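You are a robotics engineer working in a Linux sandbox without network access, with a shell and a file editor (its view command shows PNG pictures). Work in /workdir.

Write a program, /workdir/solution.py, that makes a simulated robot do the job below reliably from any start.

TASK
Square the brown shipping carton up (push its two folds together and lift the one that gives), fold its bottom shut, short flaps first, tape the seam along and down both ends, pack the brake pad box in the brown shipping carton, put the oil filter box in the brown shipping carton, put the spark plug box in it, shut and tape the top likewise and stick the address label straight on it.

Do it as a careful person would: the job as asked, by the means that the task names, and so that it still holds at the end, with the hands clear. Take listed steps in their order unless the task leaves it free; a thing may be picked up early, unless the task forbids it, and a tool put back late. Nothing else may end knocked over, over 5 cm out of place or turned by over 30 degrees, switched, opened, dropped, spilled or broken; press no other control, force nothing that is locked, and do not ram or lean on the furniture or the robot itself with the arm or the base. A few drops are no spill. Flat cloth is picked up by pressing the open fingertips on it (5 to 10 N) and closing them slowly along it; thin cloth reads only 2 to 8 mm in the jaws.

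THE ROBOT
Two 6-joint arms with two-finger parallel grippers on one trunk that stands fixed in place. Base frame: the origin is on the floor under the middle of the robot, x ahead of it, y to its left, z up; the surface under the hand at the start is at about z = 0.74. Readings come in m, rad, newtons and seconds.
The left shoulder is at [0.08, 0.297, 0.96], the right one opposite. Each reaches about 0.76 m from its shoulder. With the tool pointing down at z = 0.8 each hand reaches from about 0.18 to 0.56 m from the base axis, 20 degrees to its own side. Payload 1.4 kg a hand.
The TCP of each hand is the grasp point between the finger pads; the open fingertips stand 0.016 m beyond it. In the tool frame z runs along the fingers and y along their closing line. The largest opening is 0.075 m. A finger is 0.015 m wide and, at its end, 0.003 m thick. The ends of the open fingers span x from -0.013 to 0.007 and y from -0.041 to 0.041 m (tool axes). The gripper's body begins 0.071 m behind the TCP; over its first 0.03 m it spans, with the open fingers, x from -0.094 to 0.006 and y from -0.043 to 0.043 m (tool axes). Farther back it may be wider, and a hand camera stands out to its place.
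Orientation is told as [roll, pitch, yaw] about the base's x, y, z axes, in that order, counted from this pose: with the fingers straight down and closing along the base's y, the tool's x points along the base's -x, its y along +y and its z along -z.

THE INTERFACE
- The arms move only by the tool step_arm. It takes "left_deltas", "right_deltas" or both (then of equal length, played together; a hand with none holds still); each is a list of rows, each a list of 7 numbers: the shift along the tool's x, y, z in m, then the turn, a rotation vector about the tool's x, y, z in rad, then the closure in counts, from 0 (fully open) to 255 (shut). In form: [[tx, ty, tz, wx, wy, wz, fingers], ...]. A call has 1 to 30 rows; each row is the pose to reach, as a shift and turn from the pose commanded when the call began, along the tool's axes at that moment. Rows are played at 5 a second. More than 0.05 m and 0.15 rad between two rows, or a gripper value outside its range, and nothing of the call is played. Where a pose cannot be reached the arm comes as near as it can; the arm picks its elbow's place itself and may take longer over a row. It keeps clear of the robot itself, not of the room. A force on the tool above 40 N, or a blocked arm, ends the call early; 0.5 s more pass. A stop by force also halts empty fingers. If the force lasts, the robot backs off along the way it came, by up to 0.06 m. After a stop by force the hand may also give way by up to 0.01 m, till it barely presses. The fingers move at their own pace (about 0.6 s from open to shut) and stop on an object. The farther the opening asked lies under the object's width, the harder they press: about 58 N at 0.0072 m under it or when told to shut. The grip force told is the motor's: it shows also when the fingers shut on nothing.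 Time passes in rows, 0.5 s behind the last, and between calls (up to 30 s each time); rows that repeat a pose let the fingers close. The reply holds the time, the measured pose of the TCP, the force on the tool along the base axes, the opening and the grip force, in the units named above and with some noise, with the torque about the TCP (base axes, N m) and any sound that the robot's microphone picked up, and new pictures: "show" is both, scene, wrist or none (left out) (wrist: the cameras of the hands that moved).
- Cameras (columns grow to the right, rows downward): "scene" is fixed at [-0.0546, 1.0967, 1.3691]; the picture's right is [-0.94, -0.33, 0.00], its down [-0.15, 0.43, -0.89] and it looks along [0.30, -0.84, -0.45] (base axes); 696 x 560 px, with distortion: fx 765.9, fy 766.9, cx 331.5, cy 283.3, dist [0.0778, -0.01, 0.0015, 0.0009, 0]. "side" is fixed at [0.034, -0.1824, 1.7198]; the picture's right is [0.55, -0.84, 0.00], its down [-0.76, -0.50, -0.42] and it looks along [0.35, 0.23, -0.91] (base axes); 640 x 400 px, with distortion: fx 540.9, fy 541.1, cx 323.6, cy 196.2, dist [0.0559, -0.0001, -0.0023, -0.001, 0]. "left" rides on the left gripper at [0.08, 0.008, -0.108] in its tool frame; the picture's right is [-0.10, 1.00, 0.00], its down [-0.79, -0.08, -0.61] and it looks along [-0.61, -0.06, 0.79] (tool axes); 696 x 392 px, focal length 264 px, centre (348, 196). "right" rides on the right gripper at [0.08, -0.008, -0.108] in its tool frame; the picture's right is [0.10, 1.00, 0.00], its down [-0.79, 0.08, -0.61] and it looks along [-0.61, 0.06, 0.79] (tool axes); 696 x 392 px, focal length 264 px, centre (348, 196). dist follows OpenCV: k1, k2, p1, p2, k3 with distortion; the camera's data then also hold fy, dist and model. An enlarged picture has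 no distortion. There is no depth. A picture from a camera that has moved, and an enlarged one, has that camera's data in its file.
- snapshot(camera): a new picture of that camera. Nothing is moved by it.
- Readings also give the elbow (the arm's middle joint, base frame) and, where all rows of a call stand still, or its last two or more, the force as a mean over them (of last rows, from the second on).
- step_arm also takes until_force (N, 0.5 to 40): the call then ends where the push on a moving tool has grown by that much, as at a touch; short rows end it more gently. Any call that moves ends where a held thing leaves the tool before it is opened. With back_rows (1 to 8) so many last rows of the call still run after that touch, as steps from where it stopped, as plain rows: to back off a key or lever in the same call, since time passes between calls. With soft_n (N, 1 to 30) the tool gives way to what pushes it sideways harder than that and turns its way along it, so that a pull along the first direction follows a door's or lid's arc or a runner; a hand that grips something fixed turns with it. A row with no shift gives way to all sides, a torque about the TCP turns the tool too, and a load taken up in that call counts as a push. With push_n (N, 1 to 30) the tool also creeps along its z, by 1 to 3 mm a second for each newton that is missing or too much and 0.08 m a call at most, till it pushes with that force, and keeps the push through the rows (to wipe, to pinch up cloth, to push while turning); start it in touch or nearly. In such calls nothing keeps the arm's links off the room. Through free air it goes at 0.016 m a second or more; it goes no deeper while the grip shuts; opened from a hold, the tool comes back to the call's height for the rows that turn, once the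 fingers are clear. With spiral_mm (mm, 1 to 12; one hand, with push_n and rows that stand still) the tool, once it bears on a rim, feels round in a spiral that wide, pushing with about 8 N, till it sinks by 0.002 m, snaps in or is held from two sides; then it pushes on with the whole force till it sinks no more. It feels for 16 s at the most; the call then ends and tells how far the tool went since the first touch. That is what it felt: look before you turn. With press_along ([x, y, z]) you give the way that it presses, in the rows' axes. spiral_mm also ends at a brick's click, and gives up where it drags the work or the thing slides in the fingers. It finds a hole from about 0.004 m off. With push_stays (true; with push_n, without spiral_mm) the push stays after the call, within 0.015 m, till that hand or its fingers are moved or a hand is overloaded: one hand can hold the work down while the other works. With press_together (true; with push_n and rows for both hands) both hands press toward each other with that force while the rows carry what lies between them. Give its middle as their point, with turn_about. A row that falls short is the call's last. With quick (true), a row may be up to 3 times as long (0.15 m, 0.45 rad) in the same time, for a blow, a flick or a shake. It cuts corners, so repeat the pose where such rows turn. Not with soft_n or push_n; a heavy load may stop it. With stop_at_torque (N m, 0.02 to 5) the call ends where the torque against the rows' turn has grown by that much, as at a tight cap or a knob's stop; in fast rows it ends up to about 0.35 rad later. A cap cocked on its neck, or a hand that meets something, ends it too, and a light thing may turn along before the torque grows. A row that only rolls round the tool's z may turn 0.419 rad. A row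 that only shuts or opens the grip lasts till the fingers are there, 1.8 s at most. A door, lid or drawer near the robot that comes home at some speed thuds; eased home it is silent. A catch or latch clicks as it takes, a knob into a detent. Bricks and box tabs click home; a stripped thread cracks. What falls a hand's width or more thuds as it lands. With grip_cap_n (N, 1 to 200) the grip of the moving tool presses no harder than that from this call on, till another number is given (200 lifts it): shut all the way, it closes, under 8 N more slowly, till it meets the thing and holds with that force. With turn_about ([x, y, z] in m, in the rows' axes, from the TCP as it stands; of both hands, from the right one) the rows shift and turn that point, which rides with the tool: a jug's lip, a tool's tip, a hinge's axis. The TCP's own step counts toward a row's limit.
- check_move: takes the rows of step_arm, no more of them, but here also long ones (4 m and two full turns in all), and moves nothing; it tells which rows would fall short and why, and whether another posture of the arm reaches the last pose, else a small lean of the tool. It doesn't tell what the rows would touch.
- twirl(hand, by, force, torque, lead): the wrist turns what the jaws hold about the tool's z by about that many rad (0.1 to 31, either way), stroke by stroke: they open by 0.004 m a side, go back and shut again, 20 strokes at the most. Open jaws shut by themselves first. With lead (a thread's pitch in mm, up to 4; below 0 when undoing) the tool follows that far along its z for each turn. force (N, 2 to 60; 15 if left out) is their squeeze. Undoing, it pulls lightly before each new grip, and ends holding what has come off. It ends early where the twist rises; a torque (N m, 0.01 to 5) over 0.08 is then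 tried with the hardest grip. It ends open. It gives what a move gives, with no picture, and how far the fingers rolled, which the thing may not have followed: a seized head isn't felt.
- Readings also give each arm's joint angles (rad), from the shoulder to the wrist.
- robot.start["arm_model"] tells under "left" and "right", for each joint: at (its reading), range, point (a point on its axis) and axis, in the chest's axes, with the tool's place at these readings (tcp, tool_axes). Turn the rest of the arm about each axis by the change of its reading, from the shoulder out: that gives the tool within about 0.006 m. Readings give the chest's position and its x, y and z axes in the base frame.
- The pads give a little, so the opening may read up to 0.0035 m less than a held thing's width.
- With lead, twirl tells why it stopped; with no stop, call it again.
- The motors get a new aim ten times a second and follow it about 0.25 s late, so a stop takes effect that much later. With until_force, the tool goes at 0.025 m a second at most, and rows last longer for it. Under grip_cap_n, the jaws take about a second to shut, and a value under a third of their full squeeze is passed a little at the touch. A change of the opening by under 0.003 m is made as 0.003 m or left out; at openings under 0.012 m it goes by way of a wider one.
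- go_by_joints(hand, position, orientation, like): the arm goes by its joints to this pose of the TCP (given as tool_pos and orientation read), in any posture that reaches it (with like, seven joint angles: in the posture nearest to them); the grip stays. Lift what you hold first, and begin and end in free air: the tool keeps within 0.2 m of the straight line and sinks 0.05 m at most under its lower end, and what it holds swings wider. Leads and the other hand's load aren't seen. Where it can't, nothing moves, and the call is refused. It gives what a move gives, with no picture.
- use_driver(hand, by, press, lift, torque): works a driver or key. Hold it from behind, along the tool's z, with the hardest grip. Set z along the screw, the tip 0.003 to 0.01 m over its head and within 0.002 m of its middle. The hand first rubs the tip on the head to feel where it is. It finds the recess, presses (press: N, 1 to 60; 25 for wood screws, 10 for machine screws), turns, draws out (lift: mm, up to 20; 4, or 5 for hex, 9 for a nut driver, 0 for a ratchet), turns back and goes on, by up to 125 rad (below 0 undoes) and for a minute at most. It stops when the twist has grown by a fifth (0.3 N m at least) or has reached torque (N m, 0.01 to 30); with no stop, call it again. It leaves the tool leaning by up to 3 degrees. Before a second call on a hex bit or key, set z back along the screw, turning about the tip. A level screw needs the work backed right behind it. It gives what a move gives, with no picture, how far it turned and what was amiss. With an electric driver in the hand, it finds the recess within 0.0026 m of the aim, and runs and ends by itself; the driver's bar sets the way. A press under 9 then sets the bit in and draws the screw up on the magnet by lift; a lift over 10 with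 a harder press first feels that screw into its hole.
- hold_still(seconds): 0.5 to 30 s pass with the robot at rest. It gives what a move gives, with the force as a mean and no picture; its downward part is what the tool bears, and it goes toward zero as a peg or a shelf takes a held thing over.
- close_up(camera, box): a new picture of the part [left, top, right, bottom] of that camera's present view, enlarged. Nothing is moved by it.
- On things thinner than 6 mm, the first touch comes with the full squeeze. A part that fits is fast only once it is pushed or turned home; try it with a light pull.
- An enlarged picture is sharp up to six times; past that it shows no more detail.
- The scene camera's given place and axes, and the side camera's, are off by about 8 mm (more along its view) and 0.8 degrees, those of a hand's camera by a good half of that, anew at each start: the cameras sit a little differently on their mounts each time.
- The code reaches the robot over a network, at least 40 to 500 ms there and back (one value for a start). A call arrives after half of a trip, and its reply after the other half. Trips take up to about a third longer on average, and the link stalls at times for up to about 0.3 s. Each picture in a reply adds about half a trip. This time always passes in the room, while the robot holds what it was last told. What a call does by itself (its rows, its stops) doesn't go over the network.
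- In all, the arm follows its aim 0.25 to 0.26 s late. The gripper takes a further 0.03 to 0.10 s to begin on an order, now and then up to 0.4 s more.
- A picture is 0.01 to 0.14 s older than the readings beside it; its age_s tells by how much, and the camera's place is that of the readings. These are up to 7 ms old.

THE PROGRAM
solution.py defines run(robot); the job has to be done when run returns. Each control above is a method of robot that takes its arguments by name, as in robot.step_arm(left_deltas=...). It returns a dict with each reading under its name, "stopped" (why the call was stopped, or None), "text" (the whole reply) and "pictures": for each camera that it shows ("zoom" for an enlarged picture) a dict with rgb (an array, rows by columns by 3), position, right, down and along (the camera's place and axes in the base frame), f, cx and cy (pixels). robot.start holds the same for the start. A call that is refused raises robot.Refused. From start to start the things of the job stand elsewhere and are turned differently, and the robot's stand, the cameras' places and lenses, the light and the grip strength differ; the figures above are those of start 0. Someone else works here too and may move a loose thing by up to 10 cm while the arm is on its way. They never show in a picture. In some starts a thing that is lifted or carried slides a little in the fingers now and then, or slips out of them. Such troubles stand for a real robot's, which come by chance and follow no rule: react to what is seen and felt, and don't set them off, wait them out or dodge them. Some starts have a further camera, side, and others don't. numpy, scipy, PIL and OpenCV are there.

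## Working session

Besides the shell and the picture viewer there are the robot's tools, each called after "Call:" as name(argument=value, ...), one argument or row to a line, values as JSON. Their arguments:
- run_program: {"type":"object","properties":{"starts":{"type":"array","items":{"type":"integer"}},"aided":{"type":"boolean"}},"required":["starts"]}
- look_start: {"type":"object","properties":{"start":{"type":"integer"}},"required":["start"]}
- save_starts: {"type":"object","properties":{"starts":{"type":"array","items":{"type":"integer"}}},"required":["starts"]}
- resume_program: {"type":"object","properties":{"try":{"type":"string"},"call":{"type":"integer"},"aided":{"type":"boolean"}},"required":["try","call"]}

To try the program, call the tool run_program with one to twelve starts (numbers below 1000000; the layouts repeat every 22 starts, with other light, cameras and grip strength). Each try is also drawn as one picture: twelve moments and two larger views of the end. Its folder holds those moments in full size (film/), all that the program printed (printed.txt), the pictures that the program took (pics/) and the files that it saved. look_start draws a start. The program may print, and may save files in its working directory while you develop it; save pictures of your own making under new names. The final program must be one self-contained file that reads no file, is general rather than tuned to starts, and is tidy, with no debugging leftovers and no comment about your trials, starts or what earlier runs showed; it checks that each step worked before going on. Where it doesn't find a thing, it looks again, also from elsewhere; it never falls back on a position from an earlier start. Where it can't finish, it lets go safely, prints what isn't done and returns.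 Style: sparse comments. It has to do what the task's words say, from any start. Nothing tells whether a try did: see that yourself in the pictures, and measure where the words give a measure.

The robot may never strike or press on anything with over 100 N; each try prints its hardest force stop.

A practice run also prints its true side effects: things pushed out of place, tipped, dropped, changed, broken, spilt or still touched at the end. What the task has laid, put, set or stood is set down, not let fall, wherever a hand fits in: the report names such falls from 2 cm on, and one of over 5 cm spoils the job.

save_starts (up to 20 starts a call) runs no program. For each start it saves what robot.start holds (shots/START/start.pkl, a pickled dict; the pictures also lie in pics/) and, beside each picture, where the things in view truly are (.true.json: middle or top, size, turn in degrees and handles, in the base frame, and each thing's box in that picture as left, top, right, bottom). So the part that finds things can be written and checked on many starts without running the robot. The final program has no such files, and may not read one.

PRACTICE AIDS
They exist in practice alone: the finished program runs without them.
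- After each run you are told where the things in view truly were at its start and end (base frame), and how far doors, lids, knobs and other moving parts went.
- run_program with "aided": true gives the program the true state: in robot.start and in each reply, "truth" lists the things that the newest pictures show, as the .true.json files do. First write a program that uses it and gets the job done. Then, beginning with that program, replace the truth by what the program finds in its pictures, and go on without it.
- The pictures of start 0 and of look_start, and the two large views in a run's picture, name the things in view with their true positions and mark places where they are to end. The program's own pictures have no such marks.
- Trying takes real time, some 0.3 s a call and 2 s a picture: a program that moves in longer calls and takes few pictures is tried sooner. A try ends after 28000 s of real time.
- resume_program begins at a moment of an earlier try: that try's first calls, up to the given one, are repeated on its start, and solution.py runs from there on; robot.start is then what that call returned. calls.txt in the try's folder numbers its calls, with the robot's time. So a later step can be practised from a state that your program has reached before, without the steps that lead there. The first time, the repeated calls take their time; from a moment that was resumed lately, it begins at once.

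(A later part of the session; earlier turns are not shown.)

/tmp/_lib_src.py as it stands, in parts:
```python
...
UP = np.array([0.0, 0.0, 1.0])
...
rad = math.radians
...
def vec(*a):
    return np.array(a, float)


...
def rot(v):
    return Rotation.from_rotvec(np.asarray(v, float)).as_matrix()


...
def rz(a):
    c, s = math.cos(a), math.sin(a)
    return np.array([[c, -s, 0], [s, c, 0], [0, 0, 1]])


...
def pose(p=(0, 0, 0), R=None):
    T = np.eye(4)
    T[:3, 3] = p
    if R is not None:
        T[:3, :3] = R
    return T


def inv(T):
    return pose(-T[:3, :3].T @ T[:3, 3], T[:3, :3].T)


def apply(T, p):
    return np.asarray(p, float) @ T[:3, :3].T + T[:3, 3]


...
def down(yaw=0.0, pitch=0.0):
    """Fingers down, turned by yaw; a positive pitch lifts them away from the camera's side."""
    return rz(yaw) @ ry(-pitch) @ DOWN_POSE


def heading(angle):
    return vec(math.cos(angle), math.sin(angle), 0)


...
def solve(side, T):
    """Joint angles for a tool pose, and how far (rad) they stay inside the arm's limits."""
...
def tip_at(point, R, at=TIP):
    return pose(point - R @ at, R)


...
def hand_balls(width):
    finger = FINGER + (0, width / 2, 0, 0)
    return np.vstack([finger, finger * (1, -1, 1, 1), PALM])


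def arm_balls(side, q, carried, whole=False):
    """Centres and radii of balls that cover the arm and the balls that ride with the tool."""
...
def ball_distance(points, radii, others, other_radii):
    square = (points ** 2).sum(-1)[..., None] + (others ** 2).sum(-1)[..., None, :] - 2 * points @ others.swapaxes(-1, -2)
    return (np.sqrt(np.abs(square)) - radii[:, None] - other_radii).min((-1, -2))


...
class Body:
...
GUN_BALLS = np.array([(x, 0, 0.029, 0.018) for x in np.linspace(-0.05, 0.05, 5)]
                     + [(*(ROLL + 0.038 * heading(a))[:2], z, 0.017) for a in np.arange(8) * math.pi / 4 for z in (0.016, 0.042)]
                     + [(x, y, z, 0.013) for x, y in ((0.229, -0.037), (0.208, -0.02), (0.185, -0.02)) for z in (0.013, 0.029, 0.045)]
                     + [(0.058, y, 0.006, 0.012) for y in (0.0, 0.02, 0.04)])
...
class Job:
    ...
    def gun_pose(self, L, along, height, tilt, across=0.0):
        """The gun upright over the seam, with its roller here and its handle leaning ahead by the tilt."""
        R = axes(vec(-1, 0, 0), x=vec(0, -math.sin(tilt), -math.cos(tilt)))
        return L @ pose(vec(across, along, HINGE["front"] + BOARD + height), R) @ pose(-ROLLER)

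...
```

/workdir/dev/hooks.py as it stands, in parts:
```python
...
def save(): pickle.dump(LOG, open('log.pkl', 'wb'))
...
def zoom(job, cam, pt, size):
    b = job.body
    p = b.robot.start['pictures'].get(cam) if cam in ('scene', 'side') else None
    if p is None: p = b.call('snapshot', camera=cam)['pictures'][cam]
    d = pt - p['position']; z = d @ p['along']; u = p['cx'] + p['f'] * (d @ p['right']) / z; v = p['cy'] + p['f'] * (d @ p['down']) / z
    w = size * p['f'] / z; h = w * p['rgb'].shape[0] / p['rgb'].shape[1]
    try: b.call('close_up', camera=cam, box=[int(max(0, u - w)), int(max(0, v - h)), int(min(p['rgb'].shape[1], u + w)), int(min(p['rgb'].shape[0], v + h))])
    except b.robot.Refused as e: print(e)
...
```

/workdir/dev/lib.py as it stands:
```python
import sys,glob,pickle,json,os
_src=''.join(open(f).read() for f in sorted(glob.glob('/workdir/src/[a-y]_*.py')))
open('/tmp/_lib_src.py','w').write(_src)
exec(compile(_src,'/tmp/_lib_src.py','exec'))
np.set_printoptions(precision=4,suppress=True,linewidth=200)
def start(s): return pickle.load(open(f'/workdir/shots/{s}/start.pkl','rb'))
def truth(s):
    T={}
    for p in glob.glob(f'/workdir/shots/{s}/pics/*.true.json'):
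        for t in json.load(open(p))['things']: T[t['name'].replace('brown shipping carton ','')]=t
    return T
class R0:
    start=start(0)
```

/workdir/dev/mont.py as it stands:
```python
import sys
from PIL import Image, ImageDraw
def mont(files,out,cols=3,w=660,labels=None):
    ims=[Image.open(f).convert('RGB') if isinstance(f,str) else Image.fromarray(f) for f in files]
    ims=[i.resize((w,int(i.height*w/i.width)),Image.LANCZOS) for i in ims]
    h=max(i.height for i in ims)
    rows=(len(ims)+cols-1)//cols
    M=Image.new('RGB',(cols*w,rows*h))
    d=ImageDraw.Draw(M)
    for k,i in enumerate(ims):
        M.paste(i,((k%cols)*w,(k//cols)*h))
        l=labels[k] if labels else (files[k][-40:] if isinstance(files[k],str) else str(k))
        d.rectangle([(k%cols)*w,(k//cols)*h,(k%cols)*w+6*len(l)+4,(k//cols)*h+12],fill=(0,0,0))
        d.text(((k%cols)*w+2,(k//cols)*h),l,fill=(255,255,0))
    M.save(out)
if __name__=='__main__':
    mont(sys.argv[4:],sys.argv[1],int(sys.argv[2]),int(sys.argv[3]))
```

Call:
resume_program(
  try="runs/028_start13",
  call=123,
  aided=true,
)

```text
start 13: the program ran to its end; ended at 341 s after 61 calls; force stops 0; side effects: order gun is still touched; picture: runs/031_start13/film.png
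truly, at the start (base frame, m): brown shipping carton middle [0.36, -0.004, 0.742], turned -79.0 degrees; brake pad box middle [0.609, 0.14, 0.754], turned 154.0 degrees; brown shipping carton inside top [0.316, -0.013, 0.818], turned -79.0 degrees; oil filter box middle [0.461, 0.182, 0.761], turned 164.0 degrees; spark plug box middle [0.383, 0.281, 0.752], turned 52.0 degrees; address label middle [0.421, -0.406, 0.815], turned -84.0 degrees; brown shipping carton back bottom flap middle [0.3, -0.168, 0.751], turned to 0.0 degrees (shut 90.0, open 0.0); brown shipping carton back wall middle [0.387, -0.152, 0.751], turned to 178.0 degrees (shut 90.0, open 0.0); brown shipping carton right bottom flap middle [0.31, -0.197, 0.744], turned to -0.0 degrees (shut 90.0, open 0.0); brown shipping carton right wall middle [0.393, -0.181, 0.744], turned to 2.0 degrees (shut 90.0, open 0.0); brown shipping carton front bottom flap middle [0.272, -0.021, 0.742], turned to 0.0 degrees (shut 90.0, open 0.0); brown shipping carton left bottom flap middle [0.271, 0.009, 0.748], turned to 0.0 degrees (shut 90.0, open 0.0); brown shipping carton left wall middle [0.354, 0.025, 0.748], turned to 2.0 degrees (shut 90.0, open 0.0); brown shipping carton back top flap middle [0.475, -0.135, 0.751], turned to 0.0 degrees (shut 90.0, open 0.0); brown shipping carton left top flap middle [0.437, 0.041, 0.748], turned to 0.0 degrees (shut 90.0, open 0.0); brown shipping carton right top flap middle [0.477, -0.165, 0.744], turned to -0.0 degrees (shut 90.0, open 0.0)
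truly, at the end (base frame, m): brown shipping carton middle [0.432, -0.045, 0.866], turned -55.0 degrees; brake pad box middle [0.609, 0.14, 0.754], turned 154.0 degrees; brown shipping carton inside top [0.494, -0.001, 0.911], turned -55.0 degrees; oil filter box middle [0.487, 0.278, 0.761], turned 163.0 degrees; spark plug box middle [0.383, 0.281, 0.752], turned 52.0 degrees; address label middle [0.421, -0.406, 0.815], turned -84.0 degrees; red tape gun middle [0.402, 0.165, 1.005], turned -57.0 degrees; brown shipping carton left bottom flap middle [0.455, 0.052, 0.913], turned to 90.0 degrees (shut 90.0, open 0.0); brown shipping carton left wall middle [0.435, 0.084, 0.866], turned to 87.5 degrees (shut 90.0, open 0.0); brown shipping carton back bottom flap middle [0.53, 0.016, 0.917], turned to 90.3 degrees (shut 90.0, open 0.0); brown shipping carton front bottom flap middle [0.463, -0.023, 0.917], turned to 90.3 degrees (shut 90.0, open 0.0); brown shipping carton back wall middle [0.561, 0.038, 0.866], turned to 92.5 degrees (shut 90.0, open 0.0); brown shipping carton left top flap middle [0.435, 0.084, 0.782], turned to 0.0 degrees (shut 90.0, open 0.0); brown shipping carton right bottom flap middle [0.537, -0.059, 0.913], turned to 90.0 degrees (shut 90.0, open 0.0); brown shipping carton back top flap middle [0.56, 0.038, 0.778], turned to 1.4 degrees (shut 90.0, open 0.0); brown shipping carton front top flap middle [0.432, -0.045, 0.778], turned to 0.2 degrees (shut 90.0, open 0.0)
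truly, parts that move: brown shipping carton back bottom flap turns from 90 (shut) to 0 (open) degrees: 0 at the start, 0 to 90.3 on the way, 90.3 at the end; brown shipping carton back wall turns from 90 (shut) to 0 (open) degrees: 178 at the start, 92.5 to 178 on the way, 92.5 at the end; brown shipping carton right bottom flap turns from 90 (shut) to 0 (open) degrees: -0 at the start, -0 to 90.2 on the way, 90 at the end; brown shipping carton right wall turns from 90 (shut) to 0 (open) degrees: 2 at the start, 2 to 87.5 on the way, 87.5 at the end; brown shipping carton front bottom flap turns from 90 (shut) to 0 (open) degrees: 0 at the start, 0 to 90.3 on the way, 90.3 at the end; brown shipping carton left bottom flap turns from 90 (shut) to 0 (open) degrees: 0 at the start, 0 to 90.1 on the way, 90 at the end; brown shipping carton left wall turns from 90 (shut) to 0 (open) degrees: 2 at the start, 2 to 87.5 on the way, 87.5 at the end; brown shipping carton back top flap turns from 90 (shut) to 0 (open) degrees: 0 at the start, 0 to 4.3 on the way, 1.4 at the end
80 0.012 aim=[0.002 0.08  0.012] read=[0.003 0.079 0.01 ] true=[0.006 0.075 0.012]: th=88 ft=-2 fb=90 bb=90 lb=90 rb=90 c=[0.463 0.053 0.866] yaw=34 turn=90 tilt=0 FL=[-3 -4 -3] FR=[-1 -8  2]
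  msg 166 heard: rip
#166 0.100 0.012 aim=[0.002 0.1   0.012] read=[0.002 0.101 0.009] true=[0.004 0.098 0.01 ]: th=88 fb=90 bb=90 lb=90 rb=90 c=[0.463 0.053 0.866] yaw=34 turn=90 tilt=0 FL=[-4 -4 -1] FR=[-1 -8  1]
MARK end 168 t 322.2
#169 0.108 0.012 aim=[0.002 0.108 0.012] read=[0.006 0.115 0.011] true=[0.009 0.114 0.012]: th=88 fb=90 bb=90 lb=90 rb=90 c=[0.463 0.053 0.866] yaw=34 turn=90 tilt=0 FL=[-4 -5 -3] FR=[ -2 -11  -6]
#170 0.125 0.006 aim=[0.001 0.125 0.006] read=[0.004 0.13  0.001] true=[0.007 0.129 0.   ]: th=88 fb=90 bb=90 lb=90 rb=90 c=[0.463 0.053 0.866] yaw=34 turn=90 tilt=0 FL=[-4 -4 -3] FR=[ -2 -11  -7]
#171 0.125 -0.015 aim=[ 0.001  0.128 -0.015] read=[-0.     0.129 -0.022] true=[ 0.004  0.128 -0.023]: th=88 fb=90 bb=90 lb=90 rb=90 c=[0.463 0.05  0.866] yaw=34 turn=90 tilt=-0 FL=[-3 -4 -3] FR=[ 1  2 -1]
#172 0.122 -0.035 aim=[ 0.004  0.126 -0.035] read=[ 0.     0.126 -0.045] true=[ 0.003  0.129 -0.047]: th=88 fb=90 bb=90 lb=90 rb=90 c=[0.464 0.049 0.866] yaw=34 turn=90 tilt=0 FL=[-4 -5 -3] FR=[ 0  2 -1]
#173 0.122 -0.05 aim=[ 0.006  0.126 -0.05 ] read=[ 0.002  0.127 -0.06 ] true=[ 0.006  0.128 -0.061]: th=88 fb=90 bb=90 lb=90 rb=90 c=[0.465 0.049 0.866] yaw=34 turn=90 tilt=-0 FL=[-4 -4 -3] FR=[ 0  0 -2]
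MARK down 175 t 330.0
#176 0.122 -0.05 aim=[ 0.009  0.134 -0.05 ] read=[ 0.005  0.132 -0.066] true=[ 0.008  0.133 -0.068]: th=88 fb=90 bb=90 lb=90 rb=90 c=[0.468 0.042 0.866] yaw=35 turn=90 tilt=0 FL=[-4 -4 -3] FR=[ 2  8 -4]
#177 0.125 -0.05 aim=[ 0.009  0.15  -0.05 ] read=[ 0.004  0.145 -0.066] true=[ 0.008  0.146 -0.068]: th=88 fb=90 bb=90 lb=90 rb=90 c=[0.475 0.031 0.866] yaw=35 turn=90 tilt=0 FL=[-4 -4 -3] FR=[ 2  9 -4]
#178 0.130 -0.05 aim=[ 0.01   0.171 -0.05 ] read=[ 0.004  0.165 -0.065] true=[ 0.006  0.165 -0.068]: th=88 fb=90 bb=90 lb=90 rb=90 c=[0.483 0.018 0.866] yaw=35 turn=90 tilt=0 FL=[-4 -5 -2] FR=[ 3  8 -4]
  msg 179 heard: snap
#179 0.134 -0.05 aim=[ 0.011  0.2   -0.05 ] read=[ 0.004  0.191 -0.068] true=[ 0.004  0.19  -0.07 ]: th=88 fb=90 bb=90 lb=90 rb=90 c=[ 0.496 -0.003  0.866] yaw=35 turn=90 tilt=0 FL=[-4 -4 -3] FR=[ 3  7 -3]
#182 0.170 -0.05 aim=[ 0.012  0.236 -0.05 ] read=[ 0.012  0.236 -0.054] true=[ 0.015  0.235 -0.056]: th=88 fb=90 bb=90 lb=90 rb=90 c=[ 0.496 -0.003  0.866] yaw=35 turn=90 tilt=0 FL=[-4 -4 -3] FR=[-3 -8 -6]
```

```bash
cd /workdir && cut -c1-230 runs/031_start13/printed.txt | head -32; ls runs/031_start13/pics; python3 dev/mont.py /tmp/m.png 3 520 runs/031_start13/pics/*zoom.png
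```

```text
#129 down le=[2 0 7] re=[3 2 3]: th=87 fb=90 bb=87 lb=90 rb=90 c=[0.46  0.051 0.866] yaw=34 turn=90 tilt=0 FL=[-3  1 17] FR=[ 1 -1 -1]
#130 held le=[-2 -3  6] re=[3 2 3]: th=87 ft=-2 fb=90 bt=4 bb=90 lb=90 rb=90 c=[0.465 0.055 0.866] yaw=34 turn=90 tilt=0 FL=[-2  1 20] FR=[ 1 -2 -1]
width 0.022
#143 ready aim=[-0.005 -0.16  -0.04 ] read=[-0.005 -0.16  -0.039] true=[-0.005 -0.156 -0.039]: th=88 ft=-2 fb=90 bt=4 bb=90 lb=90 rb=90 c=[0.465 0.055 0.866] yaw=34 turn=90 tilt=-0 FL=[-2  1 20] FR=[ 8  2 -3]
H [[ 0.9841  0.0148  0.177   0.0353]
 [ 0.0145 -0.9999  0.0032  0.0016]
 [ 0.1771 -0.0006 -0.9842  0.0228]
 [ 0.      0.      0.      1.    ]] 10.198865006144603
#145 near aim=[-0.    -0.135 -0.045] read=[ 0.002 -0.136 -0.045] true=[ 0.003 -0.134 -0.044]: th=88 ft=-2 fb=90 bt=4 bb=90 lb=90 rb=90 c=[0.465 0.055 0.866] yaw=34 turn=90 tilt=-0 FL=[-3  1 19] FR=[-7 -1 -5]
MARK ready 145 t 288.4
#146 -0.119 -0.045 aim=[-0.    -0.119 -0.045] read=[ 0.003 -0.118 -0.047] true=[ 0.004 -0.122 -0.047]: th=88 ft=-2 fb=90 bt=4 bb=90 lb=90 rb=90 c=[0.465 0.055 0.866] yaw=34 turn=90 tilt=-0 FL=[-2  1 20] FR=[ 6  2 -3]
#147 -0.119 -0.045 aim=[-0.002 -0.119 -0.045] read=[-0.    -0.112 -0.05 ] true=[ 0.    -0.117 -0.052]: th=88 ft=-2 fb=90 bt=4 bb=90 lb=90 rb=90 c=[0.465 0.055 0.866] yaw=34 turn=90 tilt=0 FL=[-2  1 20] FR=[ 9  1 -2]
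#148 -0.119 -0.02 aim=[-0.002 -0.119 -0.02 ] read=[ 0.004 -0.112 -0.02 ] true=[ 0.006 -0.117 -0.022]: th=88 ft=-2 fb=90 bt=4 bb=90 lb=90 rb=90 c=[0.465 0.055 0.866] yaw=34 turn=90 tilt=0 FL=[-2  1 20] FR=[ 0 -2 -9]
#149 -0.119 0.005 aim=[-0.005 -0.119  0.005] read=[ 0.005 -0.107  0.011] true=[ 0.006 -0.112  0.01 ]: th=88 ft=-2 fb=90 bt=4 bb=90 lb=90 rb=90 c=[0.465 0.055 0.866] yaw=34 turn=90 tilt=0 FL=[-1  2 20] FR=[ 1 -1 -7]
#150 -0.117 0.018 aim=[-0.008 -0.117  0.018] read=[-0.004 -0.099  0.016] true=[-0.003 -0.101  0.015]: th=88 ft=-2 fb=90 bt=4 bb=90 lb=90 rb=90 c=[0.465 0.055 0.866] yaw=34 turn=90 tilt=0 FL=[-1  1 19] FR=[ 1 -1 -7]
#151 -0.098 0.016 aim=[-0.005 -0.098  0.016] read=[-0.002 -0.085  0.015] true=[-0.    -0.086  0.015]: th=88 ft=-2 fb=90 bt=4 bb=90 lb=90 rb=90 c=[0.465 0.055 0.866] yaw=34 turn=90 tilt=0 FL=[-2  1 19] FR=[ 5  2 -2]
  msg 152 heard: rip
#152 -0.095 0.012 aim=[-0.004 -0.095  0.012] read=[ 0.    -0.084  0.013] true=[ 0.003 -0.087  0.015]: th=88 ft=-2 fb=90 bt=4 bb=90 lb=90 rb=90 c=[0.465 0.055 0.866] yaw=34 turn=90 tilt=0 FL=[-1  1 18] FR=[4 2 4]
  msg 153 heard: rip
#153 -0.070 0.012 aim=[-0.004 -0.07   0.012] read=[-0.002 -0.069  0.011] true=[ 0.001 -0.073  0.015]: th=88 ft=-2 fb=90 bt=4 bb=90 lb=90 rb=90 c=[0.465 0.055 0.866] yaw=34 turn=90 tilt=0 FL=[-1  1 18] FR=[-2 -3  2]
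  msg 154 heard: rip
#154 -0.040 0.012 aim=[-0.003 -0.04   0.012] read=[ 0.001 -0.043  0.011] true=[ 0.004 -0.047  0.014]: th=88 ft=-2 fb=90 bt=4 bb=90 lb=90 rb=90 c=[0.465 0.055 0.866] yaw=34 turn=90 tilt=0 FL=[-2  0 18] FR=[-3 -4  2]
  msg 155 heard: rip
#155 -0.010 0.012 aim=[-0.004 -0.01   0.012] read=[-0.002 -0.015  0.011] true=[ 0.001 -0.02   0.015]: th=88 ft=-2 fb=90 bt=4 bb=90 lb=90 rb=90 c=[0.465 0.055 0.866] yaw=34 turn=90 tilt=0 FL=[-2  1 18] FR=[-2 -5  4]
MARK half 157 t 304.6
#158 left up le=[1 1 1] re=[ 3  0 -1]: th=88 fb=90 bt=4 bb=90 lb=90 rb=90 c=[0.465 0.054 0.866] yaw=34 turn=90 tilt=-0 FL=[ 0 -1 -3] FR=[-2 -4  4]
#160 left away le=[-1  1 -1] re=[ 3  0 -1]: th=88 fb=90 bt=4 bb=90 lb=90 rb=90 c=[0.465 0.054 0.866] yaw=34 turn=90 tilt=-0 FL=[-4 -4 -3] FR=[-2 -4  4]
MARK alone 162 t 312.2
  msg 163 heard: rip
#163 0.020 0.012 aim=[0.    0.02  0.012] read=[0.003 0.022 0.011] true=[0.007 0.019 0.014]: th=88 ft=-2 fb=90 bb=90 lb=90 rb=90 c=[0.463 0.053 0.866] yaw=34 turn=90 tilt=0 FL=[-3 -4 -3] FR=[-2 -6  1]
  msg 164 heard: rip, rip
#164 0.050 0.012 aim=[0.001 0.05  0.012] read=[0.002 0.051 0.01 ] true=[0.005 0.048 0.013]: th=88 ft=-2 fb=90 bb=90 lb=90 rb=90 c=[0.463 0.053 0.866] yaw=34 turn=90 tilt=0 FL=[-5 -5 -3] FR=[-2 -7  1]
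158_right.json
158_right.png
179_right.json
179_right.png
180_scene.json
180_scene.png
194_scene.json
194_scene.png
195_zoom.json
195_zoom.png
199_scene.json
199_scene.png
200_zoom.json
200_zoom.png
205_scene.json
205_scene.png
206_zoom.json
206_zoom.png
212_scene.json
212_scene.png
213_zoom.json
213_zoom.png
218_scene.json
218_scene.png
219_zoom.json
219_zoom.png
221_scene.json
221_scene.png
222_zoom.json
222_zoom.png
```

View /tmp/m.png

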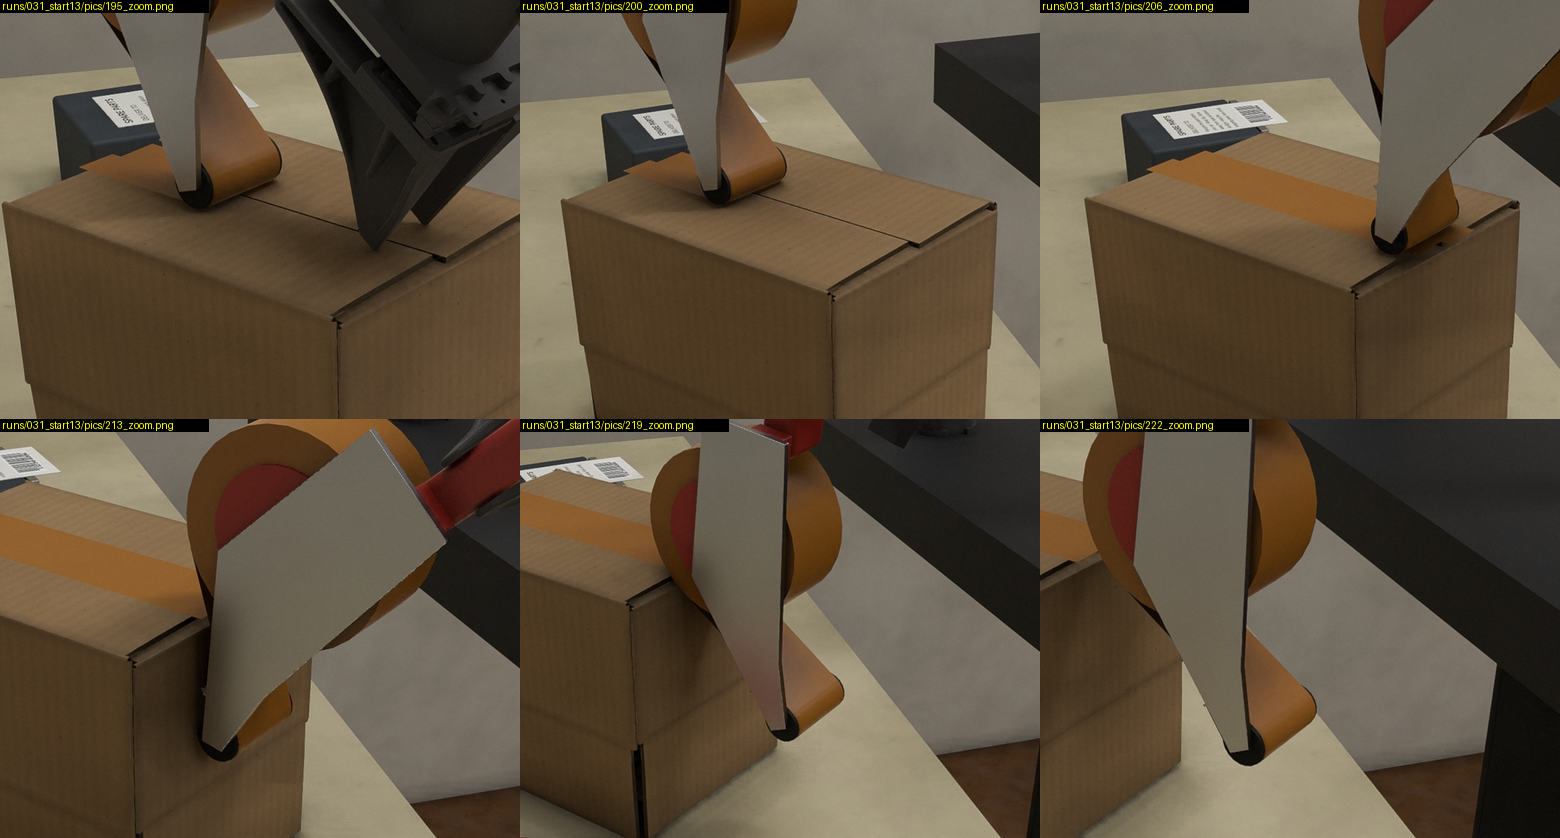

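```bash
cd /workdir && cut -c1-150 runs/029_start13/printed.txt | sed -n 5,30p; python3 -c "
from PIL import Image
a=Image.open('runs/031_start13/pics/195_zoom.png').crop((40,120,420,330)).resize((760,420),Image.LANCZOS)
b=Image.open('runs/031_start13/pics/206_zoom.png').crop((60,120,440,330)).resize((760,420),Image.LANCZOS)
import glob
z=sorted(glob.glob('runs/029_start13/pics/*zoom.png'))
o=Image.new('RGB',(1520,830)); o.paste(a,(0,0)); o.paste(b,(760,0))
for i,f in enumerate(z[:3]): o.paste(Image.open(f).resize((506,407)),(506*i,420))
o.save('/tmp/m.png')"
```

```text
MARK held 141 t 277.7
#144 ready aim=[ 0.   -0.16 -0.04] read=[ 0.   -0.16 -0.04] true=[ 0.001 -0.153 -0.04 ]: th=88 ft=-3 fb=90 bt=5 bb=90 lb=90 rb=90 c=[0.466 0.055 0.866
#145 near aim=[-0.   -0.14 -0.04] read=[-0.002 -0.139 -0.042] true=[-0.002 -0.142 -0.042]: th=88 ft=-3 fb=90 bt=5 bb=90 lb=90 rb=90 c=[0.466 0.055 0.8
MARK ready 145 t 286.5
#146 -0.121 -0.04 aim=[-0.    -0.121 -0.04 ] read=[-0.001 -0.121 -0.041] true=[-0.002 -0.125 -0.04 ]: th=88 ft=-3 fb=90 bt=5 bb=90 lb=90 rb=90 c=[0.46
#147 -0.121 -0.04 aim=[-0.    -0.121 -0.04 ] read=[-0.001 -0.109 -0.04 ] true=[-0.001 -0.117 -0.039]: th=88 ft=-3 fb=90 bt=5 bb=90 lb=90 rb=90 c=[0.46
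  msg 150 heard: rip
#150 -0.121 -0.02 aim=[-0.    -0.121 -0.02 ] read=[-0.003 -0.108 -0.025] true=[-0.002 -0.116 -0.025]: th=88 ft=-3 fb=90 bt=5 bb=90 lb=90 rb=90 c=[0.46
#151 -0.121 0.0 aim=[-0.    -0.121 -0.   ] read=[-0.002 -0.109 -0.005] true=[-0.003 -0.116 -0.005]: th=88 ft=-3 fb=90 bt=5 bb=90 lb=90 rb=90 c=[0.466 
#152 -0.117 0.009 aim=[-0.    -0.117  0.009] read=[-0.021 -0.109 -0.015] true=[-0.021 -0.117 -0.015]: th=88 ft=-3 fb=90 bt=5 bb=90 lb=90 rb=90 c=[0.46
#155 -0.105 0.012 aim=[-0.    -0.105  0.012] read=[-0.035 -0.109 -0.025] true=[-0.036 -0.115 -0.024]: th=88 ft=-3 fb=90 bt=5 bb=90 lb=90 rb=90 c=[0.46
#156 -0.06 0.012 aim=[-0.    -0.06   0.012] read=[-0.044 -0.105 -0.028] true=[-0.043 -0.113 -0.025]: th=88 ft=-3 fb=90 bt=5 bb=90 lb=90 rb=90 c=[0.466
#157 -0.01 0.012 aim=[ 0.003 -0.012  0.012] read=[-0.055 -0.101 -0.027] true=[-0.055 -0.11  -0.024]: th=88 ft=-3 fb=90 bt=5 bb=90 lb=90 rb=90 c=[0.463
MARK half 162 t 303.4
```

View /tmp/m.png

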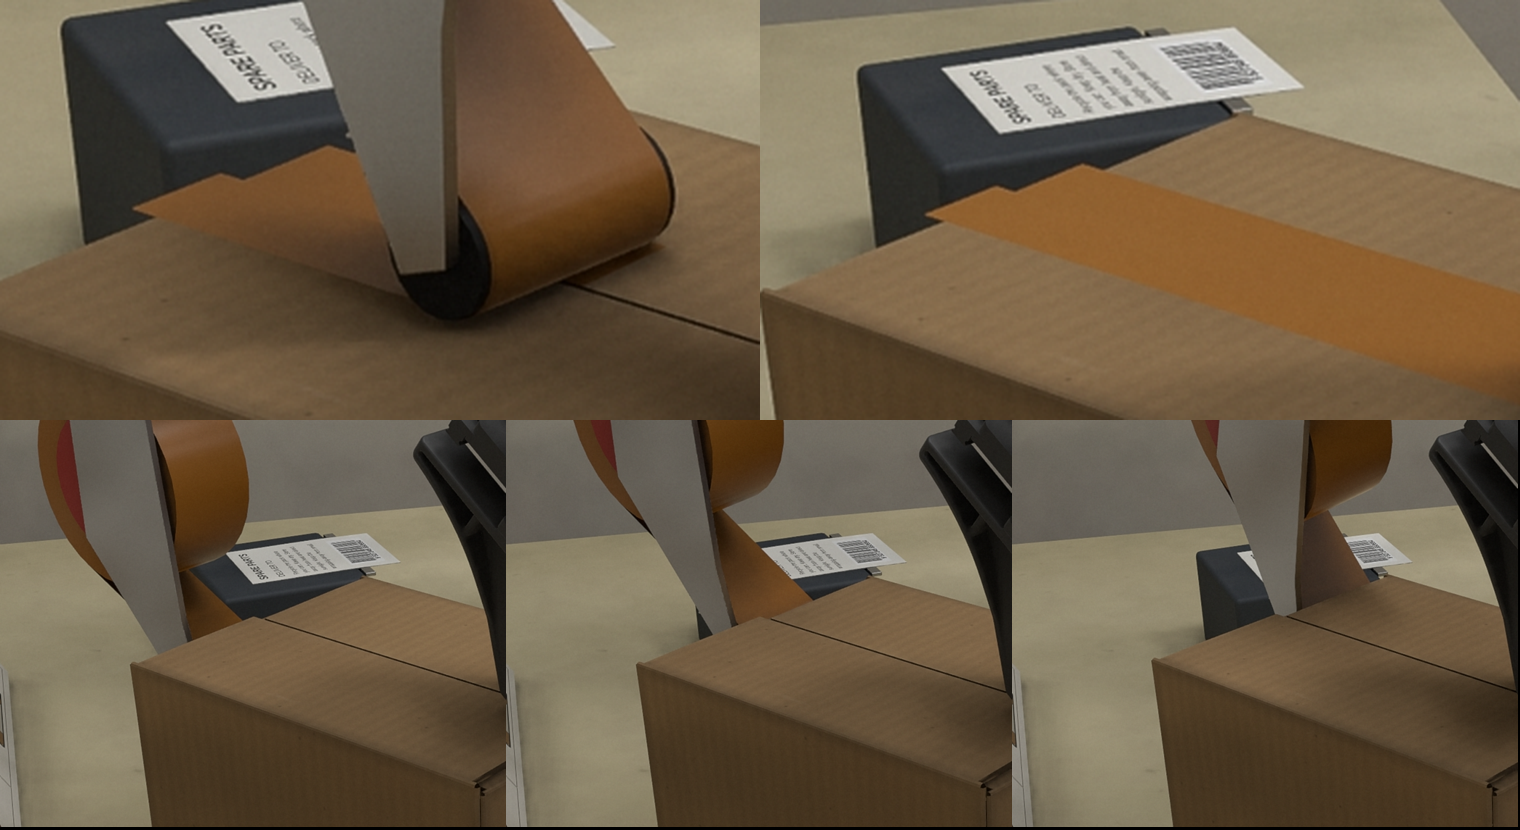

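```bash
cd /workdir; ls runs/031_start13/film; tail -3 runs/031_start13/calls.txt; python3 dev/mont.py /tmp/m.png 2 760 runs/031_start13/film/09* runs/031_start13/film/1* runs/031_start13/pics/221_scene.png
```

```text
00_244s.png
01_263s.png
02_280s.png
03_286s.png
04_301s.png
05_305s.png
06_312s.png
07_322s.png
08_330s.png
09_338s.png
10_341s.png
11_341s.png
182 340.3 s step_arm
183 340.5 s snapshot
184 340.9 s close_up
```

View /tmp/m.png

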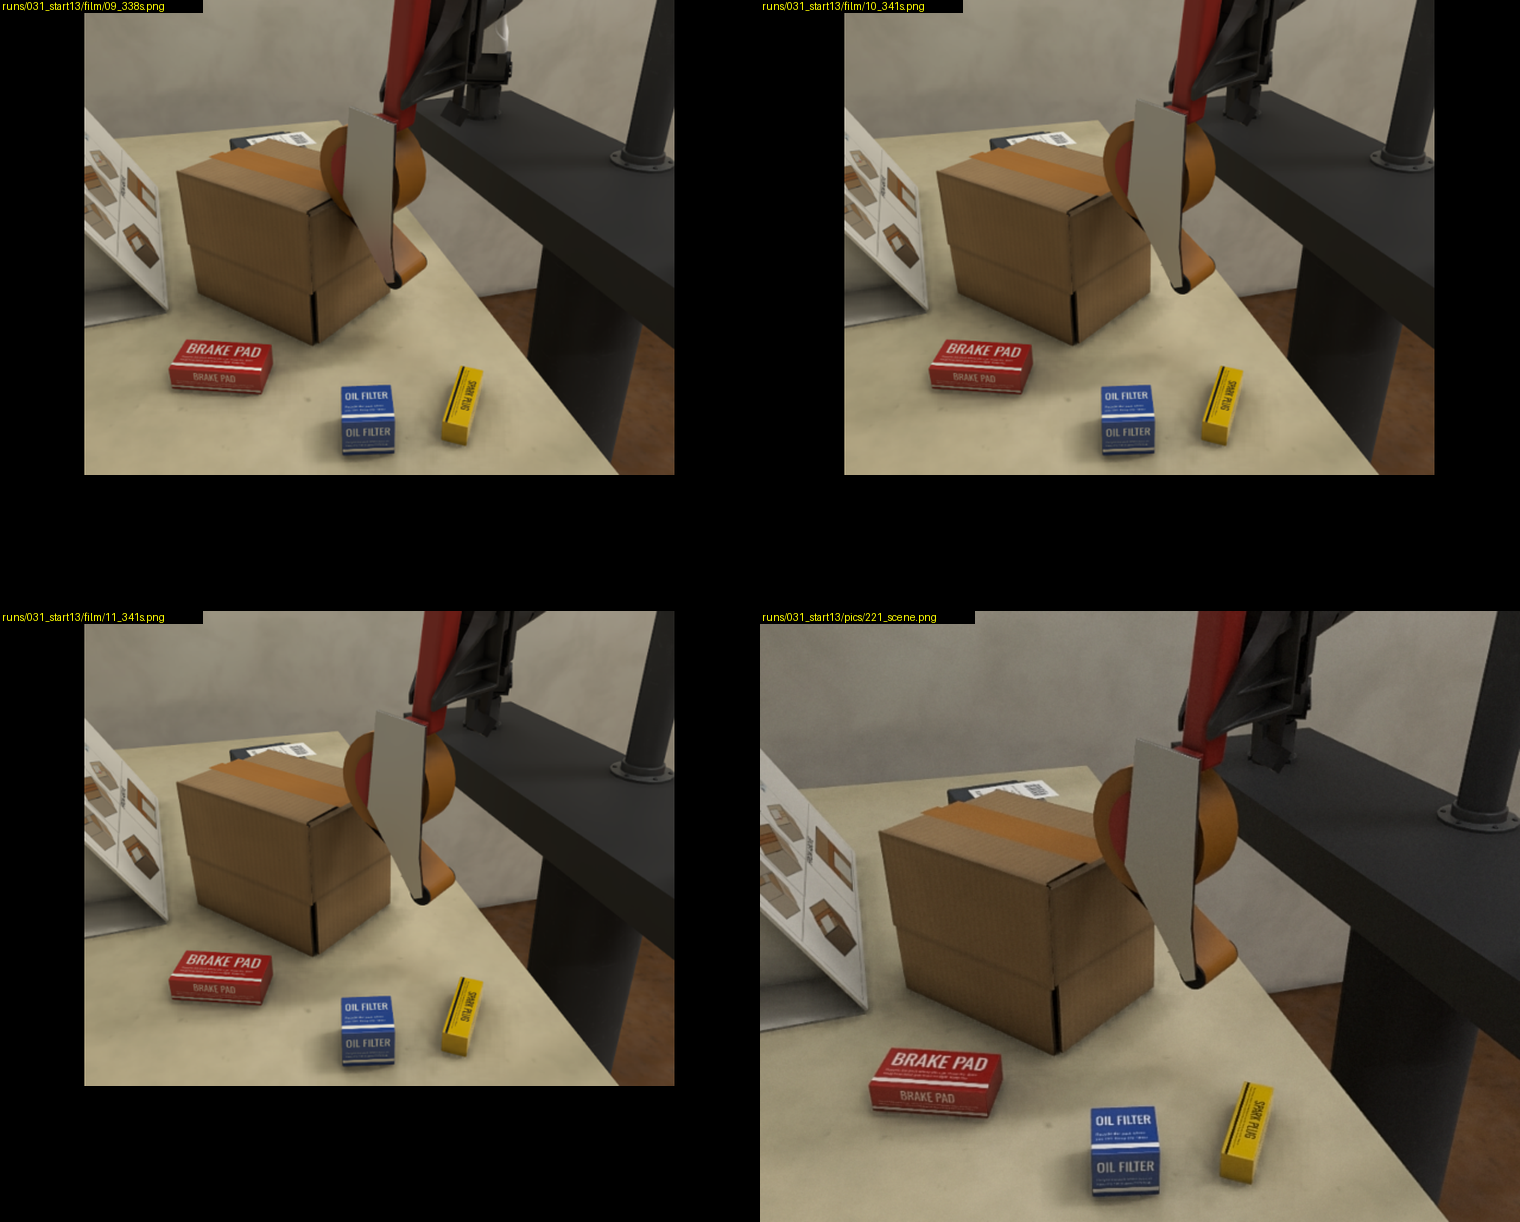

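```bash
cd /workdir; cat dev/dv.py; ls shots/0/pics shots/1/pics; python3 dev/mont.py /tmp/m.png 4 400 $(for i in 0 1 2 3 4 5 6 7 8 9 10 11; do ls shots/$i/pics/*scene.png; done)
```

```text
import json,os,pickle,sys,glob
sys.path.insert(0,'/workdir/dev')
from kin import *
from PIL import Image
from mont import mont
np.set_printoptions(precision=4,suppress=True,linewidth=200)
def start(s): return pickle.load(open(f'/workdir/shots/{s}/start.pkl','rb'))
def truth(s):
    T={}
    for p in glob.glob(f'/workdir/shots/{s}/pics/*.true.json'):
        for t in json.load(open(p))['things']: T[t['name'].replace('brown shipping carton ','')]=t
    return T
def load(path):
    d=json.load(open(path[:-4]+'.json'))
    d={k:(np.array(v) if isinstance(v,list) else v) for k,v in d.items()}
    d['rgb']=np.array(Image.open(path).convert('RGB'));return d
def proj(p,X):
    d=np.asarray(X,float)-p['position'];z=d@p['along'];x=d@p['right']/z;y=d@p['down']/z
    if 'dist' in p:
        k1,k2,p1,p2,k3=p['dist'];r=x*x+y*y;f=1+k1*r+k2*r*r+k3*r**3
        x,y=x*f+2*p1*x*y+p2*(r+2*x*x),y*f+p1*(r+2*y*y)+2*p2*x*y
    return np.stack([p['cx']+p['f']*x,p['cy']+p.get('fy',p['f'])*y],-1),z
def ortho(p,z=0.74,x=(0.1,1.0),y=(-0.85,0.75),res=0.002):
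    X,Y=np.meshgrid(np.arange(x[1],x[0],-res),np.arange(y[1],y[0],-res),indexing='ij')
    uv,d=proj(p,np.stack([X,Y,np.full_like(X,z)],-1));uv[d<0.02]=-5
    return cv2.remap(p['rgb'],uv[...,0].astype('f4'),uv[...,1].astype('f4'),cv2.INTER_LINEAR)
def flat_frame(T):
    if 'brown shipping carton' in T:
        t=T['brown shipping carton'];return pose((*t['centre'][:2],0.74),rz(rad(t['yaw']+90)))
    t=T['back wall'];c=vec(*t['centre']);d=c-t['pivot'];R=rz(math.atan2(d[1],d[0])-math.pi/2)
    return pose((*(c-R@vec(0,-0.149,0))[:2],0.74),R)
shots/0/pics:
000_left.json
000_left.png
000_left.true.json
000_right.json
000_right.png
000_right.true.json
000_scene.json
000_scene.png
000_scene.true.json
000_side.json
000_side.png
000_side.true.json

shots/1/pics:
000_left.json
000_left.png
000_left.true.json
000_right.json
000_right.png
000_right.true.json
000_scene.json
000_scene.png
000_scene.true.json
000_side.json
000_side.png
000_side.true.json
```

View /tmp/m.png

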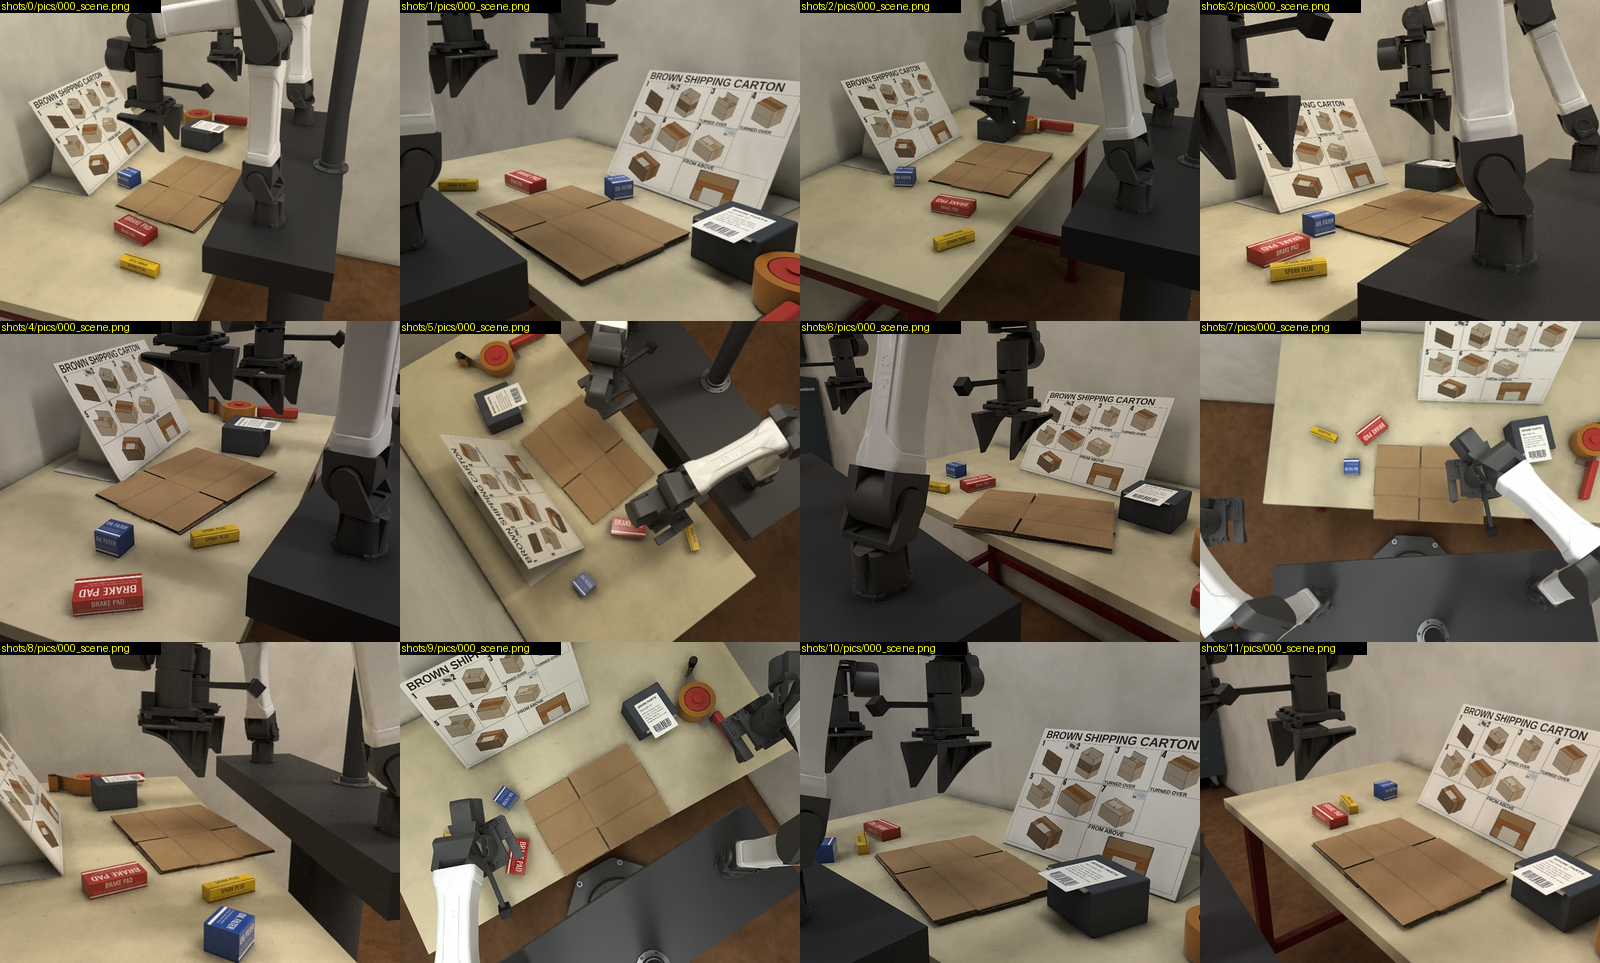

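```bash
cd /workdir/dev && cat > f6.py <<'E'
from lib import *
import sys
b=Body(R0); b.boxes.pop('table')
job=Job(R0)
H=pose((0.035,0,0.024),down(math.pi,-rad(10)))
b.right.carried=np.c_[apply(inv(H),GUN_BALLS[:,:3]),GUN_BALLS[:,3]]
RB=b.right.balls(0.022); b.right.width=b.right.opening=0.022
P1=[(-0.14,-0.05,0),(-0.121,0.012,5),(-0.06,0.012,10),(-0.01,0.012,10)]
P2=[(-0.01,0.012,10),(0.05,0.012,25),(0.109,0.012,40),(0.121,-0.05,40),(0.14,-0.04,20)]
def lean(az,l,spin): # tool leaning toward azimuth az by l; camera side spin
    return rot(rad(l)*np.cross(UP,heading(rad(az))))@down(rad(spin))
OPT=[(az,l,sp) for az in (0,30,60,90) for l in (35,50,62) for sp in (0,-45,-90,-135,45)]
def ev(x,y,yaw):
    out=[]
    for top in (0.921,0.849):
        L=pose((x,y,top-0.0543),rz(rad(yaw)))
        sol=[[solve('right',job.gun_pose(L,u,h,rad(p))@H) for u,h,p in P] for P in (P1,P2)]
        sl=min(s for S in sol for _,s in S)
        Q=[np.array([q for q,_ in S]) for S in sol]
        room=b.room('right',alone=True,width=0.022)(np.vstack(Q)).min()
        balls=[arm_balls('right',q,RB,True) for q in Q]
        def left(T,k,w):
            q,s=solve('left',T)
            if s<0.1: return -1
            p,r=arm_balls('left',q,hand_balls(w),True)
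            d=ball_distance(p,r,*balls[k]).min()
            lo=(p[0,:,2]-r)[40:].min()-top if False else 1
            return min(s/0.3*0.04,d)
        hold=max((left(L@tip_at(vec(0,0.07,0.0543),down(rad(-90),rad(p))),0,0.075),p) for p in (20,38,50))
        anc=max((left(L@tip_at(vec(0.06,u,0.0543),lean(*o)),1,0),u,o) for u in (0.08,0.0) for o in OPT)
        out.append((sl,room,hold,anc))
    return out
for x in (0.38,0.44,0.50,0.55):
  for y in (-0.14,-0.07,0.0):
    row=[]
    for yaw in (20,35,50,65):
        o=ev(x,y,yaw)
        row.append(f"{yaw}: s{min(a[0] for a in o):.2f} r{1000*min(a[1] for a in o):.0f} h{1000*min(a[2][0] for a in o):.0f} a{1000*o[0][3][0]:.0f}/{1000*o[1][3][0]:.0f}")
    print(x,y,' | '.join(row),o[0][3][1:])
E
python3 f6.py
```

```text
0.38 -0.14 20: s0.45 r31 h68 a19/22 | 35: s0.47 r18 h68 a36/36 | 50: s0.24 r16 h68 a36/36 | 65: s0.01 r1 h68 a37/37 (0.08, (0, 62, -135))
0.38 -0.07 20: s0.42 r31 h68 a3/6 | 35: s0.60 r18 h68 a36/36 | 50: s0.47 r13 h68 a36/36 | 65: s0.20 r16 h68 a37/37 (0.08, (0, 62, -135))
0.38 0.0 20: s0.40 r30 h68 a-22/-13 | 35: s0.58 r18 h66 a19/24 | 50: s0.72 r9 h62 a36/36 | 65: s0.46 r10 h68 a37/37 (0.08, (0, 62, 45))
0.44 -0.14 20: s0.61 r81 h68 a19/17 | 35: s0.56 r58 h68 a36/36 | 50: s0.28 r48 h68 a36/36 | 65: s0.05 r4 h68 a37/37 (0.08, (0, 62, -135))
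0.44 -0.07 20: s0.55 r69 h68 a-4/1 | 35: s0.76 r58 h68 a31/34 | 50: s0.54 r48 h68 a36/36 | 65: s0.25 r50 h68 a36/37 (0.08, (0, 62, 0))
0.44 0.0 20: s0.51 r54 h68 a-24/-23 | 35: s0.71 r51 h68 a13/18 | 50: s0.71 r48 h68 a36/36 | 65: s0.49 r50 h68 a36/37 (0.08, (30, 62, -135))
0.5 -0.14 20: s0.74 r110 h68 a17/14 | 35: s0.67 r113 h68 a31/31 | 50: s0.38 r73 h68 a36/36 | 65: s0.16 r20 h68 a36/36 (0.08, (30, 62, -135))
0.5 -0.07 20: s0.67 r91 h68 a2/-9 | 35: s0.77 r94 h68 a24/31 | 50: s0.62 r102 h68 a36/36 | 65: s0.29 r66 h68 a36/36 (0.08, (30, 62, -135))
0.5 0.0 20: s0.34 r76 h68 a-23/-25 | 35: s0.84 r75 h68 a8/16 | 50: s0.72 r85 h68 a36/36 | 65: s0.25 r98 h68 a36/36 (0.08, (30, 62, -135))
0.55 -0.14 20: s0.84 r125 h68 a-16/-16 | 35: s0.69 r133 h68 a29/31 | 50: s0.36 r94 h68 a31/31 | 65: s-0.35 r54 h68 a36/36 (0.08, (30, 62, -135))
0.55 -0.07 20: s0.75 r107 h68 a-19/-16 | 35: s0.79 r112 h68 a21/20 | 50: s0.42 r125 h68 a31/33 | 65: s-0.26 r86 h68 a36/36 (0.08, (30, 62, -135))
0.55 0.0 20: s0.12 r96 h68 a-29/-24 | 35: s0.88 r92 h68 a11/8 | 50: s0.35 r106 h68 a31/36 | 65: s-0.30 r124 h68 a36/36 (0.08, (30, 62, -135))
```

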